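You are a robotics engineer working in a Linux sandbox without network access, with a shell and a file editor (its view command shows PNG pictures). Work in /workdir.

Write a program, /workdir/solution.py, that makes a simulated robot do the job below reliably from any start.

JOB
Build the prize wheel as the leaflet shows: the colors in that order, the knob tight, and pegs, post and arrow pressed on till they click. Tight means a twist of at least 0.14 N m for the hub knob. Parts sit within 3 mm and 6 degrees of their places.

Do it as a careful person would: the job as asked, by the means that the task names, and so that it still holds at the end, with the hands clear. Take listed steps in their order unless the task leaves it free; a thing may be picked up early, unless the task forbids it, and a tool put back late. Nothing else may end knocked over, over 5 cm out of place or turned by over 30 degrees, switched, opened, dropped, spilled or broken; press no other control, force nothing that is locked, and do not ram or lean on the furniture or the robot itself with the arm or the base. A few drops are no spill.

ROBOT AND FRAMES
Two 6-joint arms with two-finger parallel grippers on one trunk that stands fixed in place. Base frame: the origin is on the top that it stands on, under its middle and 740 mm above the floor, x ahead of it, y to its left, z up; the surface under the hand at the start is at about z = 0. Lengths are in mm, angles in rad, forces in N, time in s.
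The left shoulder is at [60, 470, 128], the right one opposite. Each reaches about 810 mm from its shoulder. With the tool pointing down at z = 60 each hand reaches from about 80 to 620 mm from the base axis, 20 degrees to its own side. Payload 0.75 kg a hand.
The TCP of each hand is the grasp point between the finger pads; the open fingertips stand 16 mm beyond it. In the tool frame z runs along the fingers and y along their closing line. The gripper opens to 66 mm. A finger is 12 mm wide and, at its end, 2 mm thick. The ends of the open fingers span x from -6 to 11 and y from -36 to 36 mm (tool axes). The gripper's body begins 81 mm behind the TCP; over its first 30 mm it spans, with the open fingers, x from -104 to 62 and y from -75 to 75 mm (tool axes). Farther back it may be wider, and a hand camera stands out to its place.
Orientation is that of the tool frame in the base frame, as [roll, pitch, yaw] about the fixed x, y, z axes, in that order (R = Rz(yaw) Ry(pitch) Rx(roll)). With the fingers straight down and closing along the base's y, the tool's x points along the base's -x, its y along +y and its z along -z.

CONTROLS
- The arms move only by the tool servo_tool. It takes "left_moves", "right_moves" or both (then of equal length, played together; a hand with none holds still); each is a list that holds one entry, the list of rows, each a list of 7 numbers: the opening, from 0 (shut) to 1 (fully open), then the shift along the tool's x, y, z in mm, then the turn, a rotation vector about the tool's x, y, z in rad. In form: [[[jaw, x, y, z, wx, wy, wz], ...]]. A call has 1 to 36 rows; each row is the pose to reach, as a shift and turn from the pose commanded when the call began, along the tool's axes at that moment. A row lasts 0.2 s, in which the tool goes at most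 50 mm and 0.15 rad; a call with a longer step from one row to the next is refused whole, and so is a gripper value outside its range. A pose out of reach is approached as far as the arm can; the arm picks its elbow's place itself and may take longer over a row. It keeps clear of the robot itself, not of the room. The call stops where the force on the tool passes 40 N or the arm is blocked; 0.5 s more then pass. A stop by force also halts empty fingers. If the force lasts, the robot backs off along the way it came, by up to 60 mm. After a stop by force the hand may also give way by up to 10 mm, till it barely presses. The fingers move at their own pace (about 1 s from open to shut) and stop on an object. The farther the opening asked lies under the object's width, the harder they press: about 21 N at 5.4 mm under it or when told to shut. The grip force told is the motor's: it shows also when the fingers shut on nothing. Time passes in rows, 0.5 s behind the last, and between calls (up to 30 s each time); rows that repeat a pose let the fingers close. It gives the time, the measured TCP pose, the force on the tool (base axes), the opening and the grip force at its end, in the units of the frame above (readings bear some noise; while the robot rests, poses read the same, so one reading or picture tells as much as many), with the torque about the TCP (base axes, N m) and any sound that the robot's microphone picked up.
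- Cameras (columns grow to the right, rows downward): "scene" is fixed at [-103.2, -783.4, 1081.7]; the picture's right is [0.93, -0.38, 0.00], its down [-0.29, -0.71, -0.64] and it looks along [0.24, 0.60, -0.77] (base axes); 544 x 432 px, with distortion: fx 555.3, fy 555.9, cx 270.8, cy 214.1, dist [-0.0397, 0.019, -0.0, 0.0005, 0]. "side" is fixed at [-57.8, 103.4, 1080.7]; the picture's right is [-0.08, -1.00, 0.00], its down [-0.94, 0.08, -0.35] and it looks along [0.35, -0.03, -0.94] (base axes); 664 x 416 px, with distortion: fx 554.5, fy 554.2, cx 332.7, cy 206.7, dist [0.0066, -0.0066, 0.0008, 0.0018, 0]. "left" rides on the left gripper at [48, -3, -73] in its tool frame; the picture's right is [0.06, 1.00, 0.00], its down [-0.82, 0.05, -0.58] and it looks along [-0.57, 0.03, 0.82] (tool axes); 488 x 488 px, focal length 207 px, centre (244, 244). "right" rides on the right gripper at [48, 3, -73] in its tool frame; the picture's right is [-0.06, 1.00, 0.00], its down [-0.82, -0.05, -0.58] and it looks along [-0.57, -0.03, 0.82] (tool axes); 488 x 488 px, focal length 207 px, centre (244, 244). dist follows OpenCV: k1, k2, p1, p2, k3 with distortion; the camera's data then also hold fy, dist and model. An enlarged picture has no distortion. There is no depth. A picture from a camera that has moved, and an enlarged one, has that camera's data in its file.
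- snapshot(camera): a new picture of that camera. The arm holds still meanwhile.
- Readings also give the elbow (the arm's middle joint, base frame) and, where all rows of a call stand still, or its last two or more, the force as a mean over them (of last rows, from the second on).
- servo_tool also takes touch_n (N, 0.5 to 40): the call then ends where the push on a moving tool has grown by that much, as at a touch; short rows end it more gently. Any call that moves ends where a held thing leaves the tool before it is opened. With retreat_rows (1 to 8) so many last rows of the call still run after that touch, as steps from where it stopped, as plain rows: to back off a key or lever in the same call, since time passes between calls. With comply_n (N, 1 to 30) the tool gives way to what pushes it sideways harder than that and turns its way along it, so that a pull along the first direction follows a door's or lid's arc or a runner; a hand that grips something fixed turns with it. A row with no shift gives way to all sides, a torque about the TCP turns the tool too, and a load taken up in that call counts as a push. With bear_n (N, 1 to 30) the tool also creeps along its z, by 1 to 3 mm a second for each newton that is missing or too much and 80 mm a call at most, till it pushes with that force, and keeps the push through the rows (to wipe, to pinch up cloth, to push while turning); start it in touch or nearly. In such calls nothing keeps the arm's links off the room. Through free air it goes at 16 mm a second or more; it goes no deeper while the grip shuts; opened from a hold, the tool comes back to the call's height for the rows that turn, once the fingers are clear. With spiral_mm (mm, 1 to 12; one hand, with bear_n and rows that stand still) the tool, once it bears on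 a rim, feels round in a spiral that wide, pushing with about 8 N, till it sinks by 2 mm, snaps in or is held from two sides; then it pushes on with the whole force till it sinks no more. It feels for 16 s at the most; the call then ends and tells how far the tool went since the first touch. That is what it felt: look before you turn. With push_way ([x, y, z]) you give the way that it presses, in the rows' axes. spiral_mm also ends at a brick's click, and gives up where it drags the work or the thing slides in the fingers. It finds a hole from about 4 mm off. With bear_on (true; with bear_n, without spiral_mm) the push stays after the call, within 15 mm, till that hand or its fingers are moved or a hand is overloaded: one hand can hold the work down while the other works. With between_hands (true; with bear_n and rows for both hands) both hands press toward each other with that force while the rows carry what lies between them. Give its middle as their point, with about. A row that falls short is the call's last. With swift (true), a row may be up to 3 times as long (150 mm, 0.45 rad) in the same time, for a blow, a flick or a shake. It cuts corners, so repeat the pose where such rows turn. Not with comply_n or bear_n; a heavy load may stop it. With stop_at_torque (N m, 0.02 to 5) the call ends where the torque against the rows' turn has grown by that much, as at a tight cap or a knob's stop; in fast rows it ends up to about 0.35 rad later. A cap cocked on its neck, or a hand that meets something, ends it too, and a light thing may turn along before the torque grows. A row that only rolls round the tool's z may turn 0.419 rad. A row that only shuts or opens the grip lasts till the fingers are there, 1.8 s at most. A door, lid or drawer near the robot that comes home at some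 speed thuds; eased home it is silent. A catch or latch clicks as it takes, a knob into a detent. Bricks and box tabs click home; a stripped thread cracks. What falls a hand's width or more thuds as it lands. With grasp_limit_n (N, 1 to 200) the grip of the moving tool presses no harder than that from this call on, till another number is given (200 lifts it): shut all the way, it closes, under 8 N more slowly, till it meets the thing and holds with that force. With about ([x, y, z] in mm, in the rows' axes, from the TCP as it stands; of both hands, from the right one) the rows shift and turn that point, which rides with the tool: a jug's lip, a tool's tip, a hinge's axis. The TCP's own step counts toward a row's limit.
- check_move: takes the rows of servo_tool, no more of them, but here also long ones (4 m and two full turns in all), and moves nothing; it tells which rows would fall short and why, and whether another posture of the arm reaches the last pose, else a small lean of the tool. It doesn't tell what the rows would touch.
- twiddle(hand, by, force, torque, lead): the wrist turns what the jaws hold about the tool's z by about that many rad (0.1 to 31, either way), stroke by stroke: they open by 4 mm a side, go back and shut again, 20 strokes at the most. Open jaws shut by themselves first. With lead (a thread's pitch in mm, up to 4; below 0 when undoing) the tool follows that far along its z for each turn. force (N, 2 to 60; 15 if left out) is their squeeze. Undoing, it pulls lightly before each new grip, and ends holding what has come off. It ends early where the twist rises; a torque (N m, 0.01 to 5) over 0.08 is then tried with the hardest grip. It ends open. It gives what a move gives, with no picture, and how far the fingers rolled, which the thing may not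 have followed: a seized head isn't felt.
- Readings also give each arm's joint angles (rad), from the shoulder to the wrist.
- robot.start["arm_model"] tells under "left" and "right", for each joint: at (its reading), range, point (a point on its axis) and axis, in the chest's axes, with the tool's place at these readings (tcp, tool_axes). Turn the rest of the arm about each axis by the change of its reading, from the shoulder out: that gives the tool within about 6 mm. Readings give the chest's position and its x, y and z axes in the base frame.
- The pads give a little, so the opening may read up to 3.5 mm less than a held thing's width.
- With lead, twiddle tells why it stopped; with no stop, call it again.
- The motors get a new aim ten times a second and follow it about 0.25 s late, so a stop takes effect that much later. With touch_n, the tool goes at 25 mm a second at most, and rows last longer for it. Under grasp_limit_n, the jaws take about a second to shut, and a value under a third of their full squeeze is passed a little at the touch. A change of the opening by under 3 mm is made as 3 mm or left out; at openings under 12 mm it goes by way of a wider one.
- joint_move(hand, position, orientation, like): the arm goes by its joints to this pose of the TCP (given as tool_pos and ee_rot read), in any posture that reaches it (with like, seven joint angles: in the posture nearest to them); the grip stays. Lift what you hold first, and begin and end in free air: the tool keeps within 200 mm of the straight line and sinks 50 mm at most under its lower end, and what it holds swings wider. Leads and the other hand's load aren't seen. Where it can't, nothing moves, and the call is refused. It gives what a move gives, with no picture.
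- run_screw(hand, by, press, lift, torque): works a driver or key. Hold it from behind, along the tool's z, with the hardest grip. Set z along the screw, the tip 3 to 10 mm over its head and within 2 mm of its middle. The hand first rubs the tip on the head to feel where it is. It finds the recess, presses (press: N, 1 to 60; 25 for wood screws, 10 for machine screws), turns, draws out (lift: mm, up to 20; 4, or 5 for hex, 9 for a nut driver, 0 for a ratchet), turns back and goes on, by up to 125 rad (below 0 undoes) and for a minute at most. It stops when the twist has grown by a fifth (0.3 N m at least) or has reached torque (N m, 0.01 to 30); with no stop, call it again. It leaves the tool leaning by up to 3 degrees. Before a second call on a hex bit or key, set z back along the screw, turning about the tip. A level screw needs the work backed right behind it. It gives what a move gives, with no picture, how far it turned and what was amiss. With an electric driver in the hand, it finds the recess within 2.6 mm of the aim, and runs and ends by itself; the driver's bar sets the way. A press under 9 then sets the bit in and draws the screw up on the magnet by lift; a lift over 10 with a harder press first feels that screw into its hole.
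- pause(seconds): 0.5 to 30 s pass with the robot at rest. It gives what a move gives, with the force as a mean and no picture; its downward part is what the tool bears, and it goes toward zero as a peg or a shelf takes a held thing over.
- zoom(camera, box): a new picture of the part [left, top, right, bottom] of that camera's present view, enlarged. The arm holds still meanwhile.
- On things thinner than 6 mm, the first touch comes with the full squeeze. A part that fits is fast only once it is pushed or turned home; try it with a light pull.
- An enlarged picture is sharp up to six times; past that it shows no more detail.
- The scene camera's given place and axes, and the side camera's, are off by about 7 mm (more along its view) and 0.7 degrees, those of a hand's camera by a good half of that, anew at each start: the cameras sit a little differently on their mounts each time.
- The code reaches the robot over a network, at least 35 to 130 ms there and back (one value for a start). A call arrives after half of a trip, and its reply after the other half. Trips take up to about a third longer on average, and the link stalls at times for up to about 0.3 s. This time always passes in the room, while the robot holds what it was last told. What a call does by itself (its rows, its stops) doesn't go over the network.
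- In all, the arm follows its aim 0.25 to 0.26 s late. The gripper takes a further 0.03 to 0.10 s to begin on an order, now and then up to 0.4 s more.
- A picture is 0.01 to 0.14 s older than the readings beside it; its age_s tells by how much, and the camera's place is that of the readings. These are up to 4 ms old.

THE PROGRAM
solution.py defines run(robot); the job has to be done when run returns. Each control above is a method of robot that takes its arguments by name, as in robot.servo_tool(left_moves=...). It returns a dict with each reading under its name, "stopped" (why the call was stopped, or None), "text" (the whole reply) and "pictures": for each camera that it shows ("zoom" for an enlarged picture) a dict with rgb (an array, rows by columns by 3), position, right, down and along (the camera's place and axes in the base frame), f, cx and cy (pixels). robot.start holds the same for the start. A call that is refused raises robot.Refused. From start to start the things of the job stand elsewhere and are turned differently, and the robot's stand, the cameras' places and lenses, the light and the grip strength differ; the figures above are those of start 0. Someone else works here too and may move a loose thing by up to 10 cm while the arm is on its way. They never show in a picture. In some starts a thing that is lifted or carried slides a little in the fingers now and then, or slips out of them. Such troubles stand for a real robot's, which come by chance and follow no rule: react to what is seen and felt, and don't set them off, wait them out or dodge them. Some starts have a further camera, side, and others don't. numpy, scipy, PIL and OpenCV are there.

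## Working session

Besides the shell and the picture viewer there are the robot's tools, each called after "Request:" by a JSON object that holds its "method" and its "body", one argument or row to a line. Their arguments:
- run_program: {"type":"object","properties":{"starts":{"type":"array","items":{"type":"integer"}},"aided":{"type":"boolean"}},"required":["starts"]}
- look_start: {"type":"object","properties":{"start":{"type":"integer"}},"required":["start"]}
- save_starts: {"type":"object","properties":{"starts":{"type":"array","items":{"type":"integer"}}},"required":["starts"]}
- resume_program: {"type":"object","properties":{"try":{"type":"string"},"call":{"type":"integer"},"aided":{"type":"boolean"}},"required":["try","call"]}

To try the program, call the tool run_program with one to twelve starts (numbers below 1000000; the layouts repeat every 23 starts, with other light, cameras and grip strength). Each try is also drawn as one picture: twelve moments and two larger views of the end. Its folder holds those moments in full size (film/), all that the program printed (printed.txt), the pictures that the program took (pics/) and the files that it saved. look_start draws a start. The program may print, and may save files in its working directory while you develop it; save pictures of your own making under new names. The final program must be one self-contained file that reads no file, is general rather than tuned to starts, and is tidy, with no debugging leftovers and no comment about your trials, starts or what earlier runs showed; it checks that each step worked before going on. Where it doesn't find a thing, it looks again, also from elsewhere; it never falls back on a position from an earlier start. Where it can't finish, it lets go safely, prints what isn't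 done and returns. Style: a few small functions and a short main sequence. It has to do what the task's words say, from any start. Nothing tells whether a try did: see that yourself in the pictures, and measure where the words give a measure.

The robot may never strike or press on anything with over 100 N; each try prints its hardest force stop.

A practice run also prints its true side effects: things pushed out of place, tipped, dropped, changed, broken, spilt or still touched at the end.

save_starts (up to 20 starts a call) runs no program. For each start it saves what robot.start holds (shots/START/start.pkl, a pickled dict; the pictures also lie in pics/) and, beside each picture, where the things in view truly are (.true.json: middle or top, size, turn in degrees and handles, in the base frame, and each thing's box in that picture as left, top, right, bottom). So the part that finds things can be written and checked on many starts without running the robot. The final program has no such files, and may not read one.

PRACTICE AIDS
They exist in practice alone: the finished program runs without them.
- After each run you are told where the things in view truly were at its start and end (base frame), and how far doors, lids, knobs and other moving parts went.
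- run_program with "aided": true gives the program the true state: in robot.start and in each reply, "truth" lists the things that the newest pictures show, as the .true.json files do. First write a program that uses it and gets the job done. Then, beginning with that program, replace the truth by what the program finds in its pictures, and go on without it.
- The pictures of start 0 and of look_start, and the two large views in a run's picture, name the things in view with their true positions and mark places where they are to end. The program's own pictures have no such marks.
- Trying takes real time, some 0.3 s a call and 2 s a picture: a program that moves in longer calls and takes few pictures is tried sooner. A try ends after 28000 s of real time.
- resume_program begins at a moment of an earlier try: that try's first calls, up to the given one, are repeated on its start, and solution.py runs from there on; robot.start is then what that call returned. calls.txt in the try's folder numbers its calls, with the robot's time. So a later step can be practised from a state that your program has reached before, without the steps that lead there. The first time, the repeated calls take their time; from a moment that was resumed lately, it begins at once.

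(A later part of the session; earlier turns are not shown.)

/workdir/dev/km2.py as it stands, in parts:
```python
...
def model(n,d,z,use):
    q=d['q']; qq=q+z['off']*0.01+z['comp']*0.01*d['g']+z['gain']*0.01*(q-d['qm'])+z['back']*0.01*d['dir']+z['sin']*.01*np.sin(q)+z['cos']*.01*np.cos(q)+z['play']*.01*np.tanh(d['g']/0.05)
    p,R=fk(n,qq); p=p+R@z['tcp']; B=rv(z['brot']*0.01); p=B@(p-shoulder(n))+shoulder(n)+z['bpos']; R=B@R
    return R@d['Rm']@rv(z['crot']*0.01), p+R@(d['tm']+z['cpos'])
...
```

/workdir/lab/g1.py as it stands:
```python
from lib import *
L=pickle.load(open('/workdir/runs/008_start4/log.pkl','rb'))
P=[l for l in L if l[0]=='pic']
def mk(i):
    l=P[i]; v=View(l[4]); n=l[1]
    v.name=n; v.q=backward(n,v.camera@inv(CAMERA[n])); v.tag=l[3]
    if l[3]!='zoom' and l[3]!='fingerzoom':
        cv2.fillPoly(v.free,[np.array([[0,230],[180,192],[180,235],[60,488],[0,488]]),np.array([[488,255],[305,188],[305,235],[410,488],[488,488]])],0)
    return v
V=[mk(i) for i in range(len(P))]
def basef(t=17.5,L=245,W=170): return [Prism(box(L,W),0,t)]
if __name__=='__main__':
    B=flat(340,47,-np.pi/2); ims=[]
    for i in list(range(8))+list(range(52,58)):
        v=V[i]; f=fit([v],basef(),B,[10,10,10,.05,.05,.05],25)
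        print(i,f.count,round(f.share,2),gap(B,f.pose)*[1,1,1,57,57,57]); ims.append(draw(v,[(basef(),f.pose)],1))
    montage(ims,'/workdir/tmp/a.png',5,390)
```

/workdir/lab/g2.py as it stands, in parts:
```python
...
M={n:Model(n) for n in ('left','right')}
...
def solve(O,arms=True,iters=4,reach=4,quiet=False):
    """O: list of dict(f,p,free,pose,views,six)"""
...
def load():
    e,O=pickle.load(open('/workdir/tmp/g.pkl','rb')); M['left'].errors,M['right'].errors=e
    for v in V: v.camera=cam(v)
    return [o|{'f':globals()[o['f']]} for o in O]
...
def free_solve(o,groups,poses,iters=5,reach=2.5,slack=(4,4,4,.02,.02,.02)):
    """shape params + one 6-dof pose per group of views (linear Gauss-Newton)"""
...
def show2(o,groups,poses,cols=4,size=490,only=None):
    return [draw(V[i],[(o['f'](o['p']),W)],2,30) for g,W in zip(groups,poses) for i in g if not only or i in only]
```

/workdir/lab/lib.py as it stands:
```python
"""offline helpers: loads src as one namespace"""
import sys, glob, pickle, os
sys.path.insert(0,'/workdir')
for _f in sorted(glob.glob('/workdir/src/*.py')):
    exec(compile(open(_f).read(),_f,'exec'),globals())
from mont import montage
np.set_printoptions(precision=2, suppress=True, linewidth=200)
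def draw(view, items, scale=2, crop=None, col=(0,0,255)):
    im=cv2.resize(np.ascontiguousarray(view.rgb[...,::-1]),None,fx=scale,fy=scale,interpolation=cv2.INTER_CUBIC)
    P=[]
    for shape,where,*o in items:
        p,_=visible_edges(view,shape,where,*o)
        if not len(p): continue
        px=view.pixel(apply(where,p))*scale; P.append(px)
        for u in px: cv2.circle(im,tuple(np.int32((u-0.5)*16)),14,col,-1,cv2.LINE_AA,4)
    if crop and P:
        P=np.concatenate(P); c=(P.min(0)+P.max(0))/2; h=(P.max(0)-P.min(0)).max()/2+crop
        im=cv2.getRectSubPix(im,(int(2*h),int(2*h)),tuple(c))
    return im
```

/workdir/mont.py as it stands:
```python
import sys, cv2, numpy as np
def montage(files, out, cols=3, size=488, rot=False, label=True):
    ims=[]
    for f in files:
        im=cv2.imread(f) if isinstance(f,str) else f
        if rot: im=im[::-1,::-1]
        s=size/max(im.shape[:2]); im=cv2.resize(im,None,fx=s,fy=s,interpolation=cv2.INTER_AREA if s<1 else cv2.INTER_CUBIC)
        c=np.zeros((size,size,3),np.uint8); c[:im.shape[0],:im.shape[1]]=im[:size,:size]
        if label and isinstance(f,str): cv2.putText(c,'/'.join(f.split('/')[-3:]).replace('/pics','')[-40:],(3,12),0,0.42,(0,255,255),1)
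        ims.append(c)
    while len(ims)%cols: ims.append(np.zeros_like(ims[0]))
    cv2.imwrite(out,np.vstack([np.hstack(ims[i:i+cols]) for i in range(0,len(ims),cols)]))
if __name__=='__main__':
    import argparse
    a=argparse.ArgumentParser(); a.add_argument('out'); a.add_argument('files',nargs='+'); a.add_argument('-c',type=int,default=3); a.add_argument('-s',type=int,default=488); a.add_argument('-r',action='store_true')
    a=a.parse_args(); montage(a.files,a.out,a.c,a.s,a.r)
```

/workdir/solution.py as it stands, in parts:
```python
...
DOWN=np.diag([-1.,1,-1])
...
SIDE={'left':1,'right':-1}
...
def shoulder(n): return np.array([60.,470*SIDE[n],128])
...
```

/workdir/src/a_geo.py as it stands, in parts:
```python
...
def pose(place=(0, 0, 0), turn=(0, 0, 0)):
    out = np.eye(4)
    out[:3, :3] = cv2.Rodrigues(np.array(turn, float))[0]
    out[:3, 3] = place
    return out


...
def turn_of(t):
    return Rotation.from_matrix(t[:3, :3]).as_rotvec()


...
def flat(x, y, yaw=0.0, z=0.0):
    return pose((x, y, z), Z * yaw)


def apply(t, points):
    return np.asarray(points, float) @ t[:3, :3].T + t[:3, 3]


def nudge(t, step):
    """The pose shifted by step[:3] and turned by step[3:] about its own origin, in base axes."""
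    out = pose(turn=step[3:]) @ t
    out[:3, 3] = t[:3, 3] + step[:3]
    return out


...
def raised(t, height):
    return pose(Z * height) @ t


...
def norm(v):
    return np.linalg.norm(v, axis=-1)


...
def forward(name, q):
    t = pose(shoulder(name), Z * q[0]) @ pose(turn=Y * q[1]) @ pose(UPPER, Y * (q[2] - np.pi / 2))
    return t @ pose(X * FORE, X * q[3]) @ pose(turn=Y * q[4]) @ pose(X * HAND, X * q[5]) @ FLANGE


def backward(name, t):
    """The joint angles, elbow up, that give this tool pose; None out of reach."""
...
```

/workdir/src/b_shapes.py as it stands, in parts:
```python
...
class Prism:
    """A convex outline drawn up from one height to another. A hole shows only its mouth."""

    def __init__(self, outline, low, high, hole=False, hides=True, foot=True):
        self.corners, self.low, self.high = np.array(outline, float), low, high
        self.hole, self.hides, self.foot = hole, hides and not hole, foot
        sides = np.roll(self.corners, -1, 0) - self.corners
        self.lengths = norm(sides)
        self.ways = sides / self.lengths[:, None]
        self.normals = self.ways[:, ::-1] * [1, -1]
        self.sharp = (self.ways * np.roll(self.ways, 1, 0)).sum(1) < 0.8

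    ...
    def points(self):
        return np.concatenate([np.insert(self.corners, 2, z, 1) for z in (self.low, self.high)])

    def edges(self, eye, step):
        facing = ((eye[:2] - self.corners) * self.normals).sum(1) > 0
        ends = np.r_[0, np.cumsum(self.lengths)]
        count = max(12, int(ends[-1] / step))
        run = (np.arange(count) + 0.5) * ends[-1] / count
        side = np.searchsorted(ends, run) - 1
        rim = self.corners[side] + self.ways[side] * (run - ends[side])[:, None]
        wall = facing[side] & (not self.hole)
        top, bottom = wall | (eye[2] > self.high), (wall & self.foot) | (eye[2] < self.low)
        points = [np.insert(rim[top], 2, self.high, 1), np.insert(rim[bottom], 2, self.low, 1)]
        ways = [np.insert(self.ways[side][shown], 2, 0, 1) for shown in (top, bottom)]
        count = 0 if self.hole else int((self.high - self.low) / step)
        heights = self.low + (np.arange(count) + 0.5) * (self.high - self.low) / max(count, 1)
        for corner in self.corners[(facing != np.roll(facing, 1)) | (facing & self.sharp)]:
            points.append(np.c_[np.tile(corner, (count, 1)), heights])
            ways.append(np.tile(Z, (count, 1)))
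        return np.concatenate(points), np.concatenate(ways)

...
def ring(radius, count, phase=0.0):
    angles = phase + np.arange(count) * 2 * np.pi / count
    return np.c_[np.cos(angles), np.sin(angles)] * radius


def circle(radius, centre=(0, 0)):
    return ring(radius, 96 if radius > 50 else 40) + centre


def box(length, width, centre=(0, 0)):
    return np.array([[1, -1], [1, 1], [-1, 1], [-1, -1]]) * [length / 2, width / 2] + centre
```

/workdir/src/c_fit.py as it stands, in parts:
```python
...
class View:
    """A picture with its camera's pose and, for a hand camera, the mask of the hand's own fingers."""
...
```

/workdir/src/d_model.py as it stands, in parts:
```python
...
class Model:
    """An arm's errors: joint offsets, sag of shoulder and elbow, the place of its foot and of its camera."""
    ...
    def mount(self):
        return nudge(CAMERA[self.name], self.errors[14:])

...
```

View /workdir/tmp/a.png

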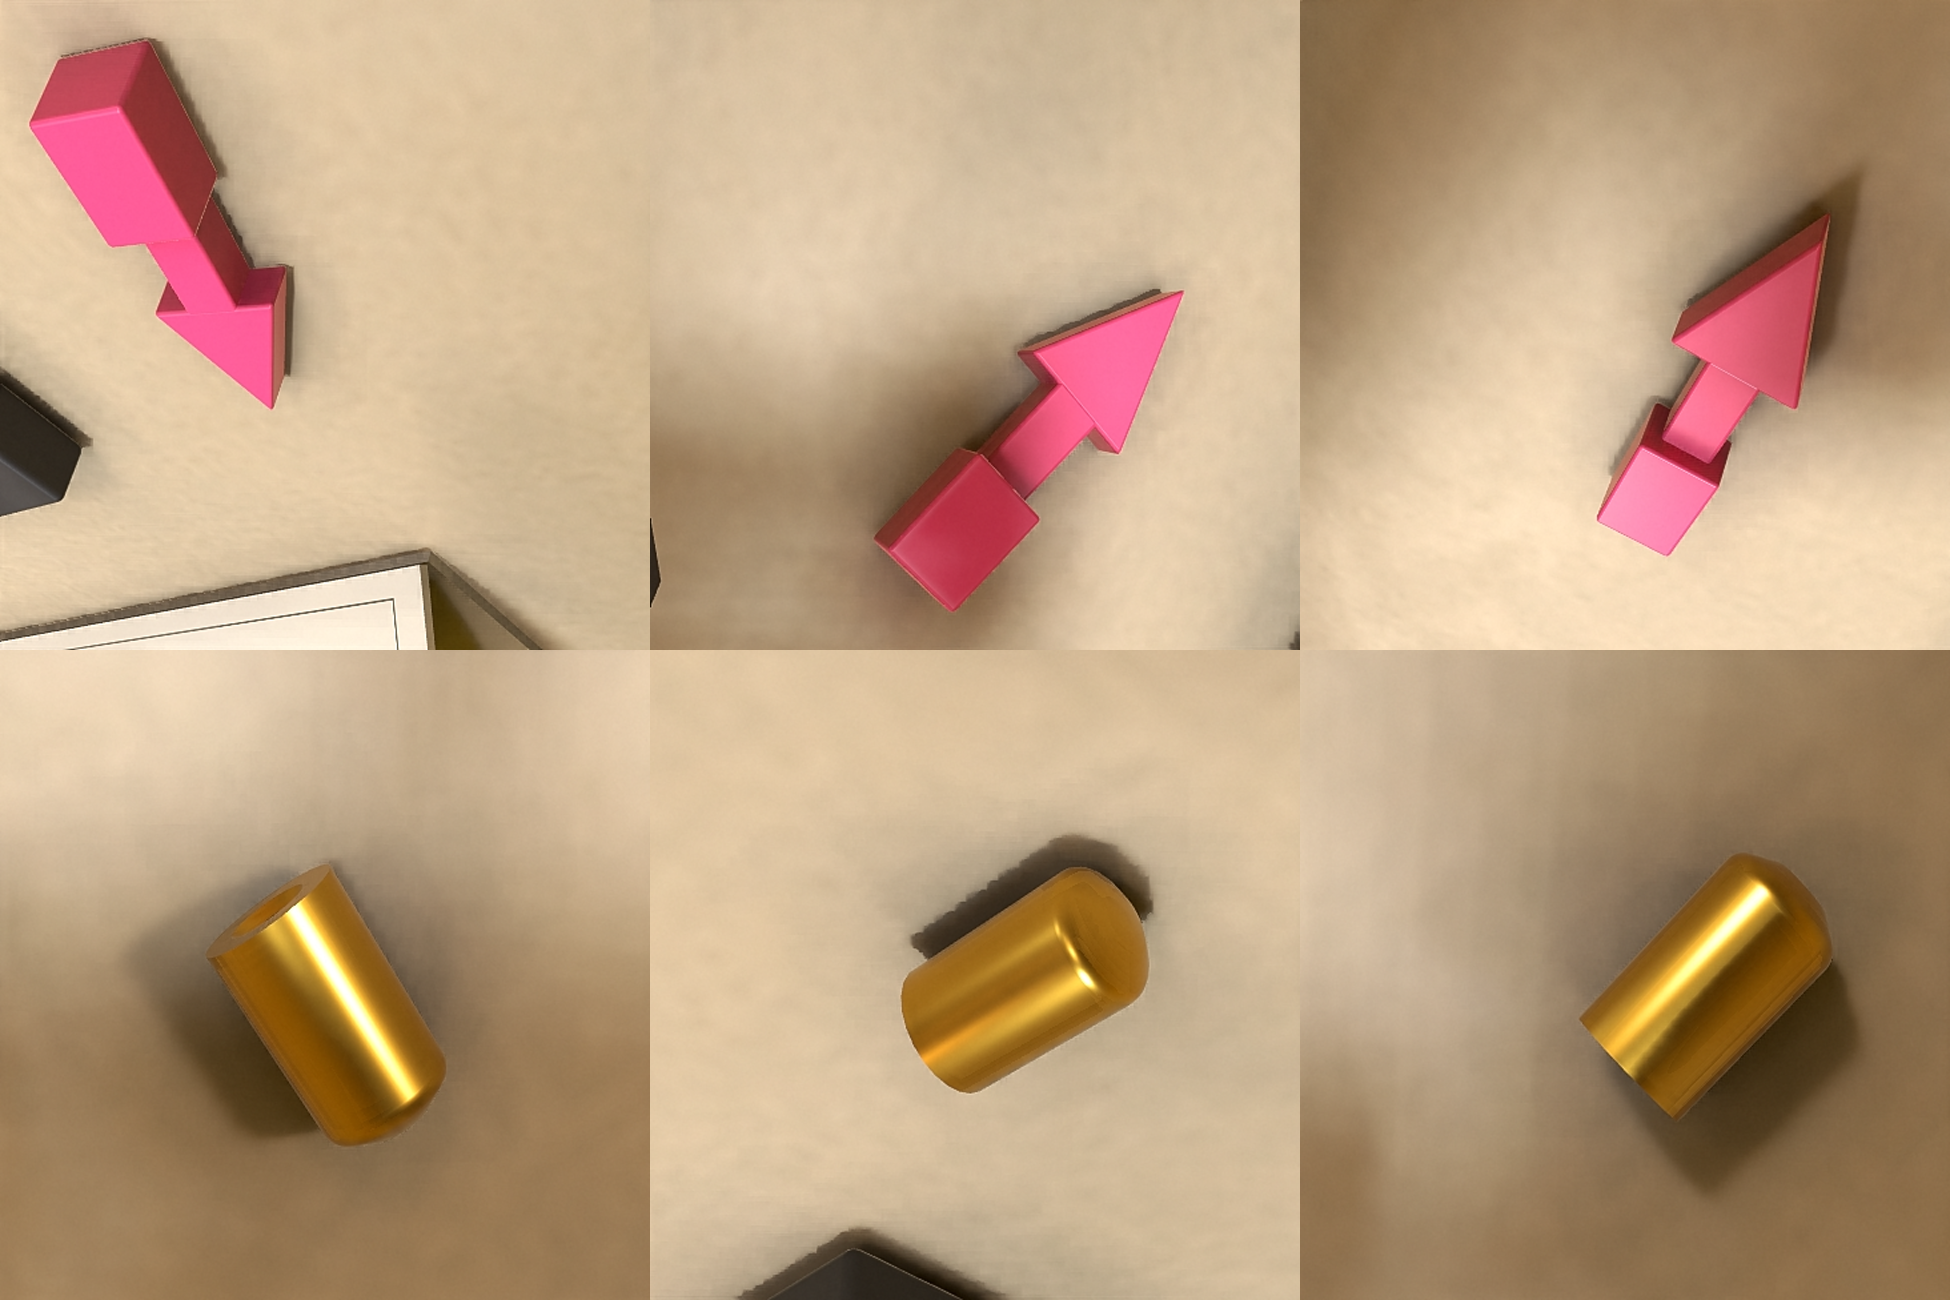

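```bash
cd /workdir/lab; cat > g7.py <<'E'
from g2 import *
O=load()
def tri(obs,s=650):
    A=np.zeros((3,3)); b=np.zeros(3)
    for i,u in obs:
        v=V[i]; d=v.camera[:3,:3]@np.r_[(np.array(u)*488/s-v.centre)/v.focal,1]; d/=norm(d); Q=np.eye(3)-np.outer(d,d); A+=Q; b+=Q@v.eye
    return np.linalg.solve(A,b)
C=dict(tl=[(121,106),(238,543),(297,518)],fl=[(197,238),(330,455),(346,449)],tr=[(31,125),(304,611),(368,555)],fr=[(112,246),(389,518),(419,485)],hl=[(274,302),(383,356),(373,341)],hr=[(157,314),(470,453),(497,408)],tip=[(272,408),(533,291),(520,243)])
C={k:tri(zip((41,43,45),v)) for k,v in C.items()}
c=np.mean([C[k] for k in('tl','fl','tr','fr')],0); W=flat(c[0],c[1],np.arctan2(*(C['tip']-c)[1::-1]))
for k,v in C.items(): print(k,apply(inv(W),v))
o=dict(f=arrow,p=dict(bl=20,bw=15,bh=14,x1=32,sw=9,h=8,hw=26,x2=59),free=['bl','bw','bh','x1','sw','h','hw','x2'])
G=[[40,41,42,43,44,45]]; ps=[W]; free_solve(o,G,ps,6,2,(3,3,.1,1e-3,1e-3,.1))
G=[[40,41],[42,43],[44,45]]; ps*=3; free_solve(o,G,ps,6,1,(.3,.3,.1,1e-4,1e-4,.003))
ims=show2(o,G,ps,only=[41,43,45])
def knob(p): return [Prism(circle(p['R']),p['l'],22),Prism(circle(p['r']),0,p['l'])]
o=dict(f=knob,p=dict(R=16.4,l=8,r=11),free=['R','l','r']); G=[[28,29,30,31,32,33]]; ps=[flat(97,276)]; free_solve(o,G,ps,6,1.5,(3,3,.1,1e-3,1e-3,.1)); print(ps[0][:3,3])
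ims+=show2(o,G,ps,only=[29,31,33])
for i in (69,75,77,83): ims.append(np.ascontiguousarray(V[i].rgb[...,::-1]))
montage(ims,'/workdir/tmp/a.png',5,390)
g=lambda i:np.uint8(255*(V[i].rgb[...,::-1]/255)**0.5)
montage([g(i) for i in (68,70,72,74,69,71,73,75)],'/workdir/tmp/b.png',4,488)
E
python3 g7.py
```

```text
tl [-10.61   8.05  12.22]
fl [10.71  7.35 12.54]
tr [-10.77  -7.72  12.53]
fr [10.67 -7.69 12.42]
hl [29.05 11.39  7.96]
hr [ 29.48 -11.79   8.38]
tip [55.32  0.    8.49]
40:0.45 41:0.18 42:0.37 43:0.18 44:0.53 45:0.16
{'bl': 21.34, 'bw': 15.46, 'bh': 12.81, 'x1': 31.73, 'sw': 8.9, 'h': 7.91, 'hw': 25.22, 'x2': 57.88}
40:0.24 41:0.11 42:0.34 43:0.13 44:0.47 45:0.18
{'bl': 21.71, 'bw': 15.73, 'bh': 12.39, 'x1': 31.51, 'sw': 9.06, 'h': 8.0, 'hw': 24.75, 'x2': 57.7}
28:0.41 29:0.16 30:0.55 31:0.20 32:0.54 33:0.16
{'R': 16.31, 'l': 8.32, 'r': 10.25}
[ 97.13 276.05  -0.5 ]
```

View /workdir/tmp/a.png

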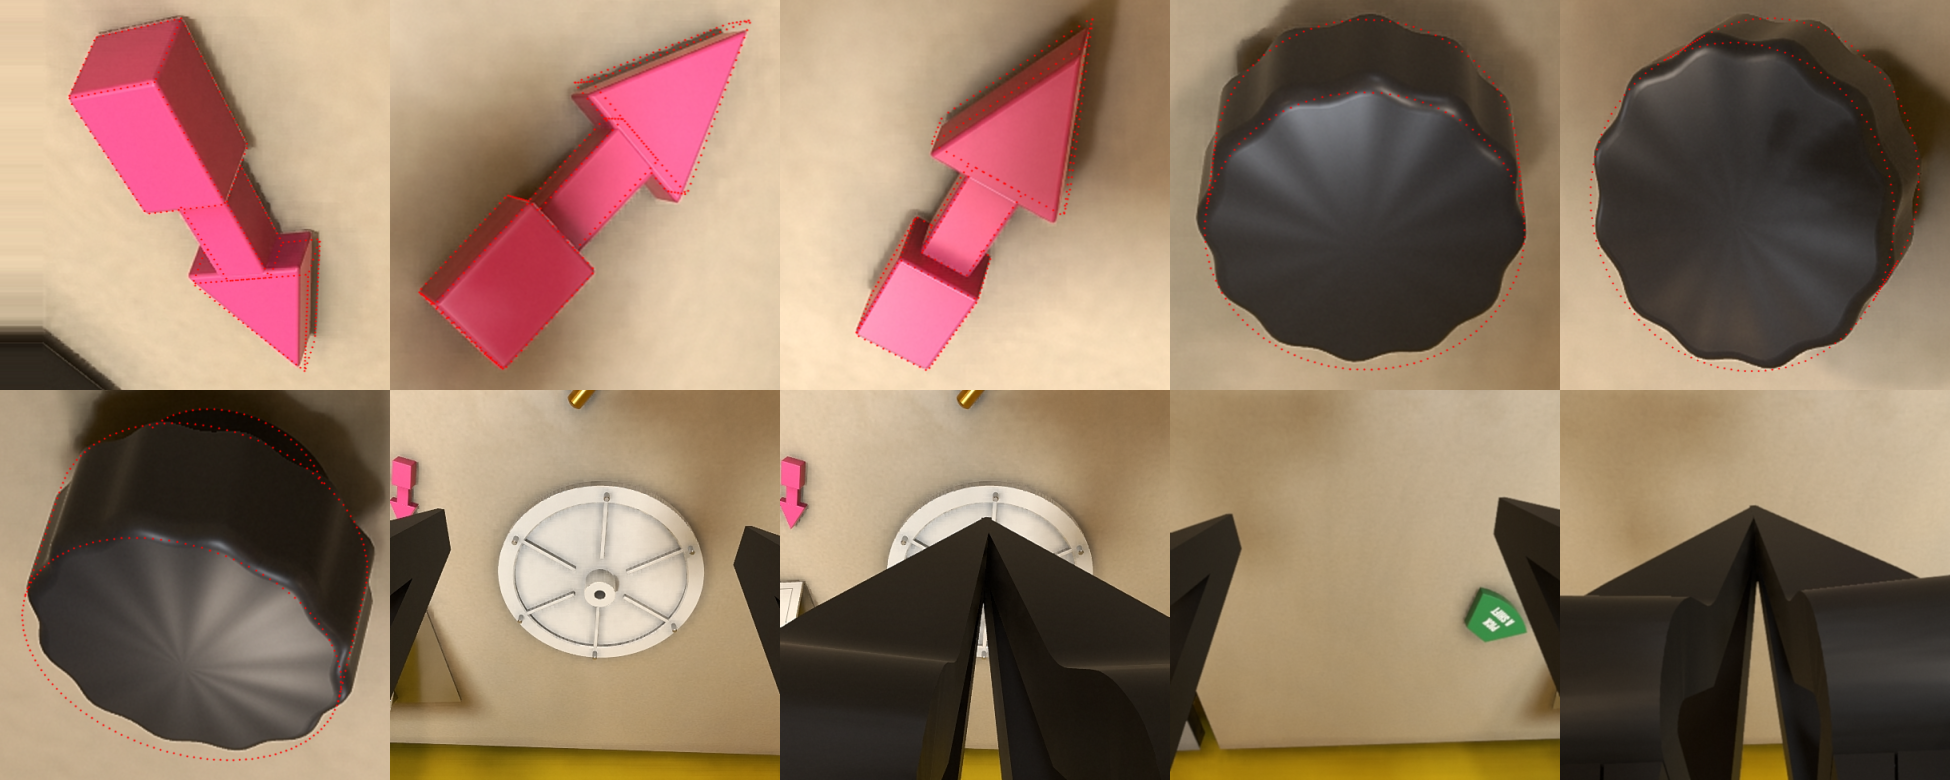

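View /workdir/tmp/b.png

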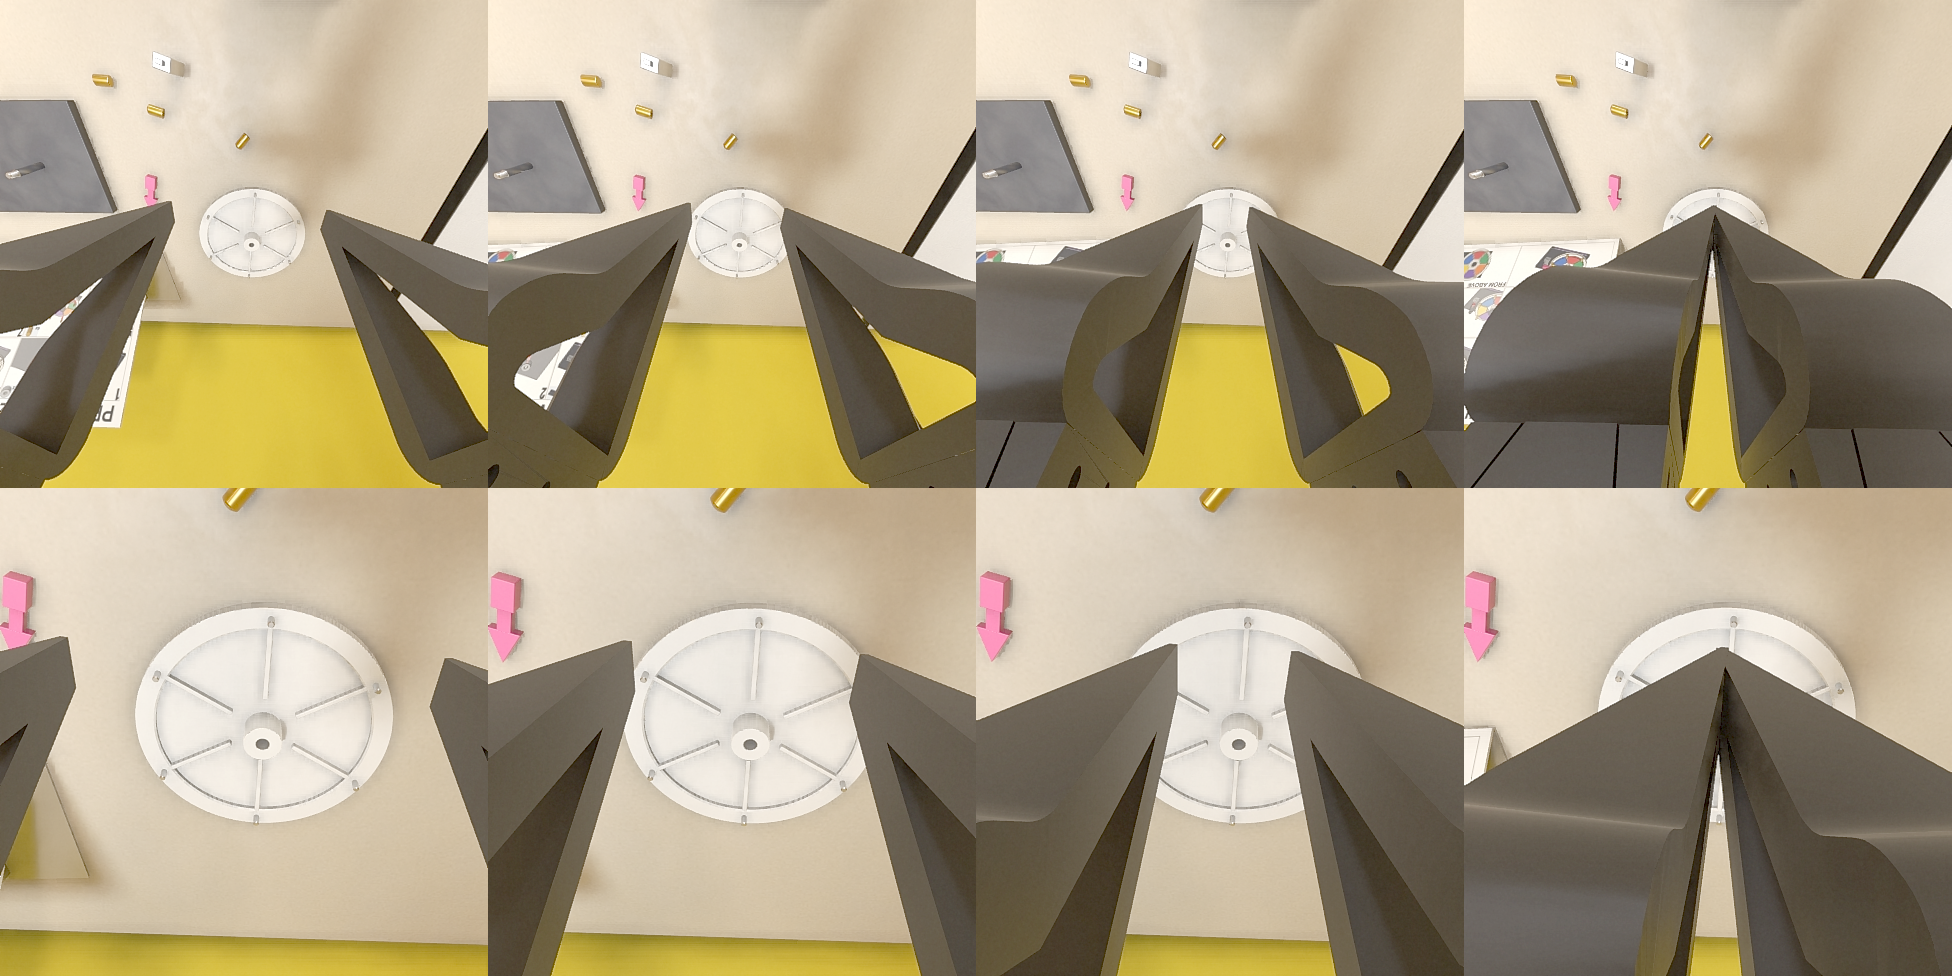

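```bash
cd /workdir/lab; cat > g8.py <<'E'
from g2 import *
O=load()
print([P[i][5]['left_gripper_width'] for i in (69,71,73,75)],[P[i][5]['right_gripper_width'] for i in (77,79,81,83)])
def tri(n,obs,side):
    A=np.zeros((3,3)); b=np.zeros(3); m=M[n].mount
    for i,u in obs:
        v=V[i]; w=P[i][5][n+'_gripper_width']; d=m[:3,:3]@np.r_[(np.array(u)-v.centre)/v.focal,1]; d/=norm(d); Q=np.eye(3)-np.outer(d,d); A+=Q; b+=Q@(m[:3,3]-Y*side*w/2)
    return np.linalg.solve(A,b)
for nm,side,us in [('top',-1,[(68,151),(143,154),(200,157)]),('low',-1,[(75,199),(146,203),(201,205)]),('apex',-1,[(27,237),(113,242),(180,246)]),('top',1,[(445,170),(372,166),(316,163)]),('low',1,[(430,218),(361,215),(308,212)]),('apex',1,[(None),(393,254),(335,253)])]:
    print(nm,side,tri('left',[(i,u) for i,u in zip((69,71,73),us) if u],side))
for nm,side,us in [('apex',-1,[(155,238),(192,240),(219,241)]),('holeL',-1,[(58,453),(120,455),(168,456)]),('holeL',1,[(None),(375,459),(327,458)]),('knee',1,[None,None,(374,333)])][:3]:
    print(nm,side,tri('left',[(i,u) for i,u in zip((68,70,72),us) if u],side))
print(M['left'].mount[:3,3],M['right'].mount[:3,3])
g=lambda i:np.uint8(255*(V[i].rgb[...,::-1]/255)**0.5)
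montage([g(i) for i in (76,78,80,82,77,79,81,83)],'/workdir/tmp/b.png',4,488)
E
python3 g8.py
```

```text
[66.0, 40.0, 19.9, 0.0] [66.0, 40.0, 19.9, 0.0]
top -1 [ 7.87 -0.37 16.45]
low -1 [-1.14 -0.08 15.24]
apex -1 [ 1.95 -2.05 -2.45]
top 1 [ 8.25  0.12 15.84]
low 1 [-1.48 -0.07 15.34]
apex 1 [-3.01  3.75  4.86]
apex -1 [ 2.68 -1.32 -3.89]
holeL -1 [-17.52  -7.37 -56.05]
holeL 1 [-13.42   5.87 -56.73]
[ 45.91  -4.61 -65.97] [ 49.39   2.57 -76.99]
```

View /workdir/tmp/b.png

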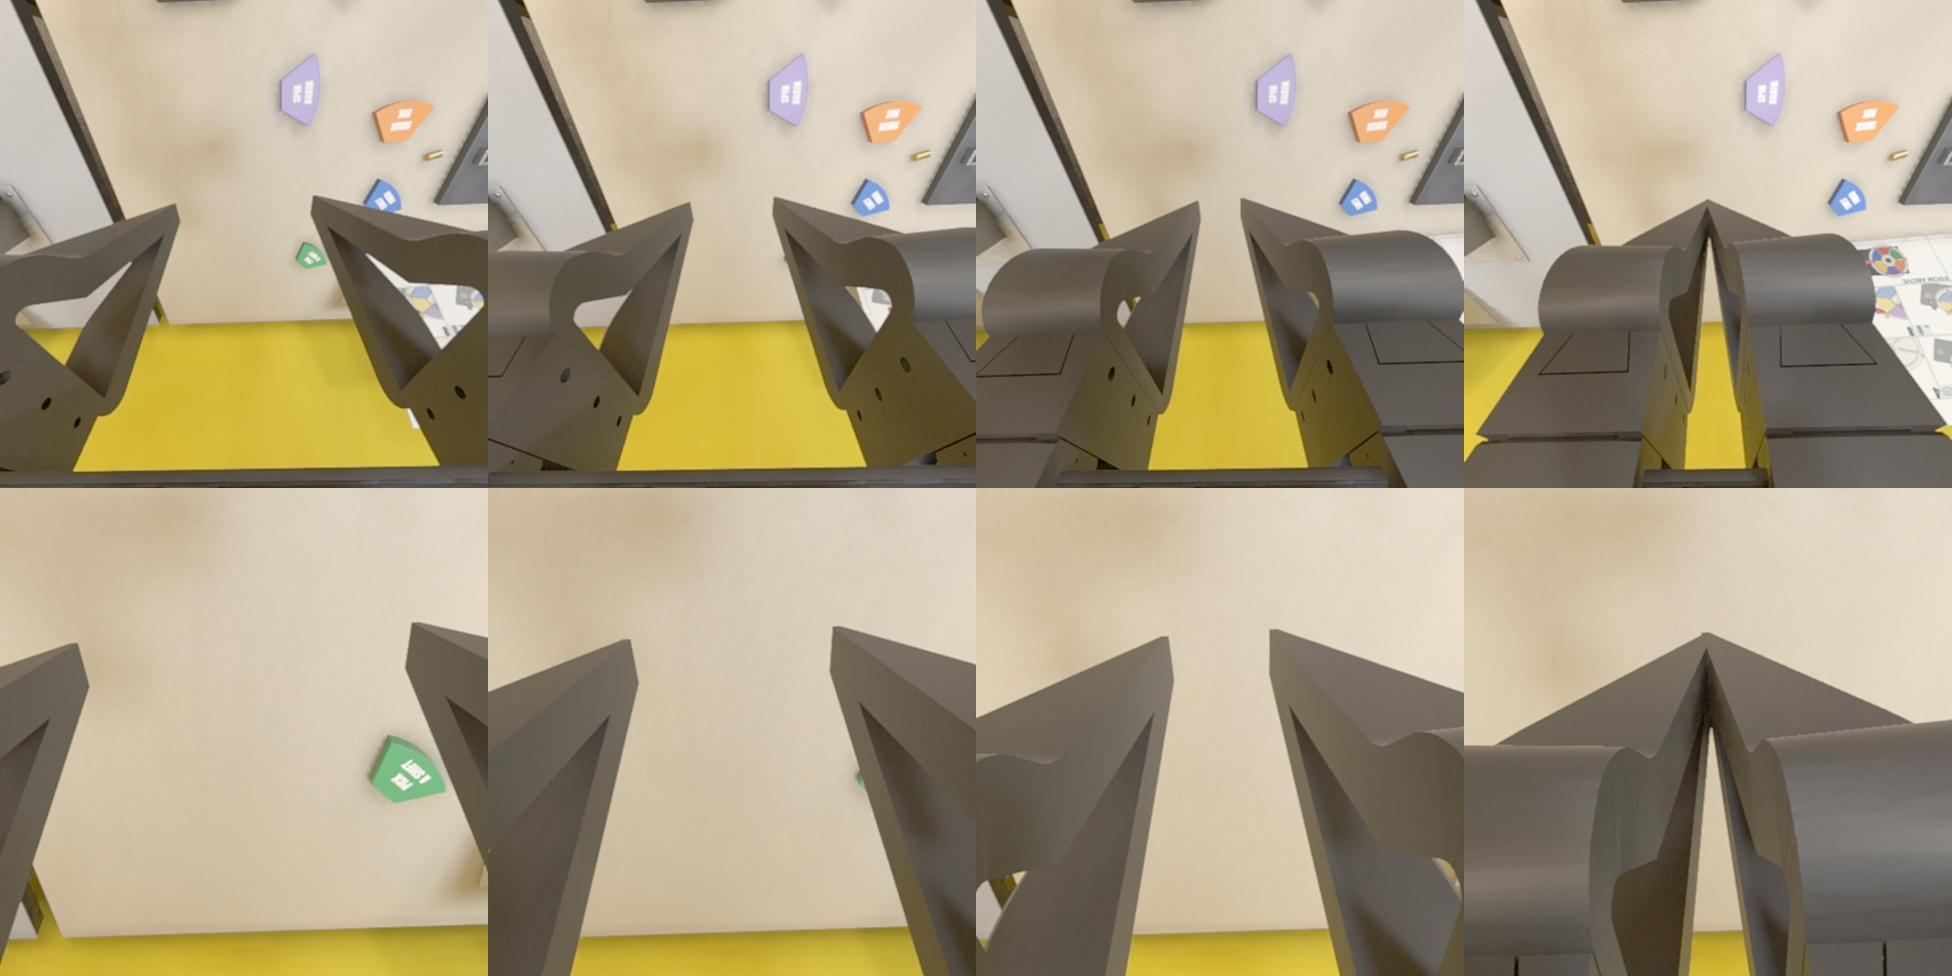

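```bash
cd /workdir
cat >> src/b_shapes.py <<'E'


def turned(outline, angle):
    return np.asarray(outline) @ pose(turn=Z * angle)[:2, :2].T


class Dome:
    """The rounded end of a body of revolution, given as (radius, height) pairs."""
    hides = False

    def __init__(self, profile):
        self.points = np.concatenate([np.insert(circle(radius), 2, z, 1) for radius, z in profile])
        self.foot = profile[0][1]

    def edges(self, eye, step):
        rays = self.points - eye
        axes = np.linalg.svd(rays.mean(0)[None])[2]
        seen = rays @ axes[1:].T / (rays @ axes[:1].T)
        hull = self.points[cv2.convexHull(seen.astype(np.float32), returnPoints=False)[:, 0]]
        ways = np.roll(hull, -1, 0) - hull
        middles = hull + ways / 2
        keep = middles[:, 2] > self.foot + 0.01
        return middles[keep], ways[keep] / norm(ways[keep])[:, None]


def wedge_outline():
    arc = np.linspace(-0.496, 0.496, 13)
    return np.r_[[[33.4, -16.6]], np.c_[np.cos(arc), np.sin(arc)] * 84.5, [[33.4, 16.6]]] - (WEDGE_RADIUS, 0)


SIXTH = np.pi / 3
PLATE_TOP, AXLE, SOCKET = 18.0, (-37.7, 0), (94.8, 0)
POCKET_FLOOR, RIM_TOP, STUD_RADIUS, WEDGE_RADIUS = 7.5, 12.0, 94.0, 59.0
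SHAPES = {
    "base": [Prism(box(245, 170), 3.5, PLATE_TOP, foot=False),
             Prism(circle(5, AXLE), PLATE_TOP, 61), Prism(circle(4, AXLE), 61, 72.3, foot=False),
             Prism(box(28.6, 22.4, SOCKET), PLATE_TOP, 32.7), Prism(box(21.2, 15.4, SOCKET), PLATE_TOP, 32.7, hole=True)],
    "bearing": [Prism(circle(16), 0, 12), Prism(circle(6.8), 0, 12, hole=True)],
    "disc": [Prism(circle(102), 0, RIM_TOP, foot=False), Prism(circle(86.4), POCKET_FLOOR, RIM_TOP, hole=True),
             Prism(circle(15), POCKET_FLOOR, 30, foot=False), Prism(circle(5.3), 0, 30, hole=True),
             *(Prism(turned(box(56.4, 3.2, (58.2, 0)), k * SIXTH), POCKET_FLOOR, RIM_TOP, foot=False) for k in range(6)),
             *(Prism(circle(2.4, centre), RIM_TOP, 21.4, foot=False) for centre in ring(STUD_RADIUS, 6))],
    "knob": [Prism(circle(16.3), 8.3, 21.2), Prism(circle(10.3), 0, 8.3, foot=False)],
    "wedge": [Prism(wedge_outline(), 0, 14)],
    "peg": [Prism(circle(6.5), 0, 19, top=False), Dome([(6.5, 19), (6.3, 19.9), (5.6, 20.7), (3.5, 21.5), (0.1, 22)])],
    "post": [Prism(box(19.3, 13.8), 0, 54.5), Prism(box(7.5, 4.8), 54.5, 62.5, foot=False)],
    "arrow": [Prism(box(21.7, 15.7), 0, 12.4), Prism(box(18.4, 9, (20, 0)), 0, 8),
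              Prism([[29.2, -12], [56, 0], [29.2, 12]], 0, 8.2)]}
E
python3 - <<'E'
import re
p='/workdir/src/b_shapes.py'; s=open(p).read()
s=s.replace("def __init__(self, outline, low, high, hole=False, hides=True, foot=True):","def __init__(self, outline, low, high, hole=False, top=True, foot=True):")
s=s.replace("self.hole, self.hides, self.foot = hole, hides and not hole, foot","self.hole, self.hides, self.top, self.foot = hole, not hole, top, foot")
s=s.replace("top, bottom = wall | (eye[2] > self.high), (wall & self.foot) | (eye[2] < self.low)","top, bottom = (wall | (eye[2] > self.high)) & self.top, (wall & self.foot) | (eye[2] < self.low)")
open(p,'w').write(s)
E
cat > src/e_arm.py <<'E'


# ---------------------------------------------------------------- moving one arm

OPEN = 66.0


def between(a, b, share):
    return nudge(a, gap(a, b) * share)


def eased(count):
    """Shares of a way, for so many rows, that start and end gently."""
    t = np.arange(1, count + 1) / count
    return (t + t * t * (3 - 2 * t)) / 2


class Arm:
    def __init__(self, robot, name):
        self.robot, self.name, self.model = robot, name, Model(name)
        self.note(robot.start)
        self.aim, self.jaw = self.read, OPEN

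    def note(self, reply):
        turn = Rotation.from_euler("xyz", reply[self.name + "_ee_rot"]).as_rotvec()
        self.read = pose(reply[self.name + "_tool_pos"], turn)
        self.q = backward(self.name, self.read)
        self.width = reply[self.name + "_gripper_width"]
        self.reply = reply
        return reply

    @property
    def tool(self):
        return self.model.tool(self.q)

    def follow(self, aims, **options):
        """Plays commanded poses as rows; returns the last reply."""
        aims = list(aims)
        while aims:
            steps = [inv(self.aim) @ aim for aim in aims[:36]]
            steps = list(itertools.takewhile(lambda step: norm(turn_of(step)) < 2.2, steps))
            rows = [[self.jaw / OPEN, *step[:3, 3].tolist(), *turn_of(step).tolist()] for step in steps]
            reply = self.note(self.robot.servo_tool(**{self.name + "_moves": [rows]}, **options))
            self.aim, aims = aims[len(rows) - 1], aims[len(rows):]
            if reply["stopped"]:
                break
        return reply

    def reset(self):
        """Makes the commanded pose known again; only in free air."""
        self.aim = self.read
        angles = Rotation.from_matrix(self.aim[:3, :3]).as_euler("xyz")
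        self.note(self.robot.joint_move(hand=self.name, position=self.aim[:3, 3].tolist(), orientation=angles.tolist(),
                                        like=[float(a) for a in self.reply[self.name + "_joint angles"]]))

    def look(self, centre=None, size=0):
        """A picture; with a centre, an enlarged one that spans so many mm around it."""
        if centre is None:
            picture = self.robot.snapshot(camera=self.name)["pictures"][self.name]
        else:
            local = apply(inv(self.tool @ self.model.mount), centre)
            half = float(np.clip(size / 2 / local[2] * 207, 41, 240))
            middle = np.clip(local[:2] / local[2] * 207 + 244, half, 488 - half)
            corners = np.r_[middle - half, middle + half].round().astype(int).tolist()
            picture = self.robot.zoom(camera=self.name, box=corners)["pictures"]["zoom"]
        view = View(picture)
        view.arm, view.width = self.name, self.width
        view.q = backward(self.name, view.camera @ inv(CAMERA[self.name]))
        view.camera = self.model.tool(view.q) @ self.model.mount
        return view
E
cat > dev/tap.py <<'E'


# ======== DEV HARNESS (not part of the final program)
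import pickle, time, sys
np.set_printoptions(precision=2, suppress=True, linewidth=200)
class Tap:
    def __init__(s, robot): s.robot, s.log, s.start, s.Refused = robot, [('start', {}, robot.start)], robot.start, robot.Refused
    def __getattr__(s, k):
        if k.startswith('__'): raise AttributeError(k)
        def f(**a):
            r = getattr(s.robot, k)(**a); s.log.append((k, a, r)); return r
        return f
    def save(s): pickle.dump(s.log, open('log.pkl', 'wb'))
E
cat > dev/e9.py <<'E'
LAG=[]
def okq(q,m=0.2): return q is not None and np.all(q>LIMITS[0]+m) and np.all(q<LIMITS[1]-m*0.6) and q[2]>0.3 and q[4]>0.35 and abs(q[3])<1.6
def safe(n,T,zmin=75):
    if not okq(backward(n,T)): return False
    p=apply(T,[[x,y,z] for x in(-135,65) for y in(-80,80) for z in (-81,-160)]+[[0,0,16]])
    return p[:,2].min()>zmin and np.all(p[:,0]<535+0.4*p[:,2]) and np.all((p[:,0]>70)|(abs(p[:,1])>100)) and np.all((np.hypot(p[:,0]-60,abs(p[:,1])-470)>110)|(p[:,2]>300))
def viewpoint(n,target,dist,yaw=0,tilt=0,roll=0):
    yaw+=np.arctan2(*(np.array(target,float)-shoulder(n))[1::-1])
    T=pose(turn=Z*yaw)@DOWN@pose(turn=Y*tilt)@pose(turn=X*roll)
    T[:3,3]=np.array(target,float)-T[:3,:3]@(np.array([48,0,-73])+dist*np.array([-0.13,0,0.99]))
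    return T
def jgo(A,T,bump=30):
    q0=backward(A.name,A.aim); q1=backward(A.name,T); n=int(np.ceil(max(abs(q1-q0).max()/0.065,norm(gap(A.aim,T)[:3])/25,4)))
    P=[forward(A.name,q0+(q1-q0)*s) for s in eased(n)]
    P=[raised(t,bump*np.sin(np.pi*s)*(backward(A.name,raised(t,45)) is not None)) for t,s in zip(P,eased(n))]
    A.follow(P+[P[-1]]*2); qs=[backward(A.name,p) for p in P]
    LAG.append((A.name,q1,A.q,qs[-1]-qs[-3],q1-q0))
def run(robot):
    robot=Tap(robot); tags=[]
    try:
        L,R=Arm(robot,'left'),Arm(robot,'right'); L.reset(); R.reset()
        rest=lambda A: jgo(A,flat(290,430*SIDE[A.name],0,240)@DOWN)
        b=np.array([t for t in robot.start['truth'] if t['name']=='wheel base'][0]['centre'])*[1,1,0]
        rest(R)
        for A in (L,R):
            s=SIDE[A.name]
            for x,y in ((330,420),(540,400),(520,130),(310,150),(90,60),(110,280)):
                for tilt in (0,-0.2,0.2,-0.4,0.4,-0.6,0.6):
                    T=viewpoint(A.name,(x,y*s,0),330,0,tilt)
                    if safe(A.name,T): break
                else: print('no',x,y); continue
                jgo(A,T); A.look(); tags.append(('survey',x,y,tilt))
            for yaw,tilt,roll in ((0,0,0.35),(1.2,0,0),(2.3,0.3,-0.3),(0.3,-0.4,-0.35),(-1.2,0,0),(-2.3,0.3,0.3)):
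                for d,dt in itertools.product((240,270,300),(0,.2,-.2,.4,-.4)):
                    T=viewpoint(A.name,b,d,yaw,tilt+dt,roll)
                    if safe(A.name,T): break
                else: print('no',yaw); continue
                jgo(A,T); A.look(); tags.append(('cal',yaw,tilt+dt,d))
            if A is R:
                for dt in (0,.1,-.1,.2,-.2):
                    T=viewpoint(A.name,(600,-60,100),330,0.8,-0.9+dt)
                    if safe(A.name,T): jgo(A,T); A.look(); A.look((600,-60,100),330); tags+=[('leaf',),('leafz',)]; break
            rest(A)
        if FINGERS:
            H=flat(330,60,0,120)@DOWN; jgo(L,H)
            for yaw in (0,np.pi/2,-np.pi/2,-0.7):
                jgo(L,flat(330,60,-0.6-yaw*1.0,120)@DOWN,0)
                T=viewpoint('right',(330,60,150),260,0,-1.2)
                print(safe('right',T,30),backward('right',T)); jgo(R,T,0); R.look(L.tool[:3,3]+Z*40,220); tags.append(('finger',L.q))
    finally:
        robot.save(); pickle.dump((tags,LAG),open('tags.pkl','wb'))
E
cat > build.sh <<'E'
#!/bin/sh
# usage: build.sh [dev files...]
cat src/*.py "$@" > solution.py && python3 -c "import ast;ast.parse(open('solution.py').read())"
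E
chmod +x build.sh; echo "FINGERS=False" > tmp/opt.py; ./build.sh dev/tap.py dev/e9.py tmp/opt.py
python3 - <<'E'
exec(open('/workdir/solution.py').read())
for n in SIDE:
  s=SIDE[n]
  for x,y in ((330,420),(540,400),(520,130),(310,150),(90,60),(110,280)):
    print(n,x,y,[t for t in (0,-0.2,0.2,-0.4,0.4,-0.6,0.6) if safe(n,viewpoint(n,(x,y*s,0),330,0,t))])
  for yaw,tilt,roll in ((0,0,0.35),(1.2,0,0),(2.3,0.3,-0.3),(0.3,-0.4,-0.35),(-1.2,0,0),(-2.3,0.3,0.3)):
    print(yaw,[(d,dt) for d,dt in itertools.product((240,270,300),(0,.2,-.2,.4,-.4)) if safe(n,viewpoint(n,(350,10,0),d,yaw,tilt+dt,roll))][:4])
for t in (-.9,.9):
    T=viewpoint('right',(600,-60,100),330,-0.4,t); print(T,backward('right',T),safe('right',T))
for t in (-1.2,1.2):
    T=viewpoint('right',(330,60,150),260,0,t); print(T,backward('right',T),safe('right',T,30))
E
```

```text
left 330 420 [0, -0.2, 0.2, -0.4, 0.4]
left 540 400 [-0.2, -0.4, -0.6]
left 520 130 [-0.2, -0.4, -0.6]
left 310 150 [0, -0.2, -0.4, -0.6]
left 90 60 [-0.6]
left 110 280 [0, -0.2, 0.2, 0.4]
0 [(240, -0.2), (240, -0.4), (270, -0.2), (270, -0.4)]
1.2 [(240, 0), (240, -0.2), (240, -0.4), (270, -0.2)]
2.3 [(240, 0), (240, 0.2), (270, 0.2), (300, 0.2)]
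0.3 [(240, 0), (240, 0.2), (240, -0.2), (270, 0)]
-1.2 [(240, 0), (240, -0.2), (240, -0.4), (270, -0.2)]
-2.3 [(240, 0)]
right 330 420 [0, -0.2, 0.2, -0.4, 0.4]
right 540 400 [-0.2, -0.4, -0.6]
right 520 130 [-0.2, -0.4, -0.6]
right 310 150 [0, -0.2, -0.4, -0.6]
right 90 60 [-0.6]
right 110 280 [0, -0.2, 0.2, 0.4]
0 [(240, -0.2), (240, -0.4), (270, -0.2), (270, -0.4)]
1.2 [(240, -0.2), (240, -0.4), (270, -0.2), (270, -0.4)]
2.3 []
0.3 [(240, 0), (240, 0.2), (240, -0.2), (240, -0.4)]
-1.2 [(240, -0.2), (240, -0.4), (270, -0.2), (270, -0.4)]
-2.3 [(240, 0.2), (270, 0.2)]
[[  -0.6    -0.25    0.76  410.49]
 [  -0.15    0.97    0.19 -108.27]
 [  -0.78    0.     -0.62  261.7 ]
 [   0.      0.      0.      1.  ]] [ 1.02  0.07  1.62 -0.78  0.88  1.11] True
[[ -0.6   -0.25  -0.76 795.65]
 [ -0.15   0.97  -0.19 -10.17]
 [  0.78   0.    -0.62 253.71]
 [  0.     0.     0.     1.  ]] None False
[[ -0.16  -0.89   0.42 254.32]
 [ -0.32   0.45   0.83 -88.56]
 [ -0.93   0.    -0.36 230.05]
 [  0.     0.     0.     1.  ]] [ 1.1  -0.29  2.31 -3.14  0.08  3.14] False
[[ -0.16  -0.89  -0.42 410.35]
 [ -0.32   0.45  -0.83 217.73]
 [  0.93   0.    -0.36 203.58]
 [  0.     0.     0.     1.  ]] None False
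```

```bash
cd /workdir; python3 - <<'E'
p='dev/e9.py'; s=open(p).read()
a=s.index("            H=flat(330,60"); b=s.index("    finally")
s=s[:a]+"""            T=viewpoint('right',(330,60,170),340,0,-0.75); jgo(R,T,0)
            for yaw in (0,np.pi/2,2.9,-np.pi/2):
                jgo(L,flat(330,60,-1.0,170)@DOWN@pose(turn=-Y*0.85)@pose(turn=Z*yaw),0)
                R.look(apply(L.tool,(0,0,-45)),230); tags.append(('finger',L.q))
"""+s[b:]
s=s.replace("330,0.8,-0.9+dt","330,-0.5,-0.85+dt")
open(p,'w').write(s)
E
echo "FINGERS=True" > tmp/opt.py; ./build.sh dev/tap.py dev/e9.py tmp/opt.py
python3 - <<'E'
exec(open('/workdir/solution.py').read())
T=viewpoint('right',(330,60,170),340,0,-0.75); print(T[:3,3],backward('right',T))
for yaw in (0,np.pi/2,2.9,-np.pi/2): print(backward('left',flat(330,60,-1.0,170)@DOWN@pose(turn=-Y*0.85)@pose(turn=Z*yaw)))
E
```

```text
[249.7  -97.62 365.46] [ 1.1  -0.22  1.53 -0.    1.08  0.  ]
[-0.98  0.03  1.97 -0.04  0.29  0.05]
[-0.98  0.03  1.97 -0.04  0.29  1.62]
[-0.98  0.03  1.97 -0.04  0.29  2.95]
[-0.98  0.03  1.97 -0.04  0.29 -1.52]
```

```bash
cd /workdir; sed -i 's/flat(330,60,-1.0,170)@DOWN@pose(turn=-Y\*0.85)/flat(330,60,-1.0,170)@DOWN@pose(turn=-Y*0.75)/' dev/e9.py; ./build.sh dev/tap.py dev/e9.py tmp/opt.py
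```

```text
(no output)
```

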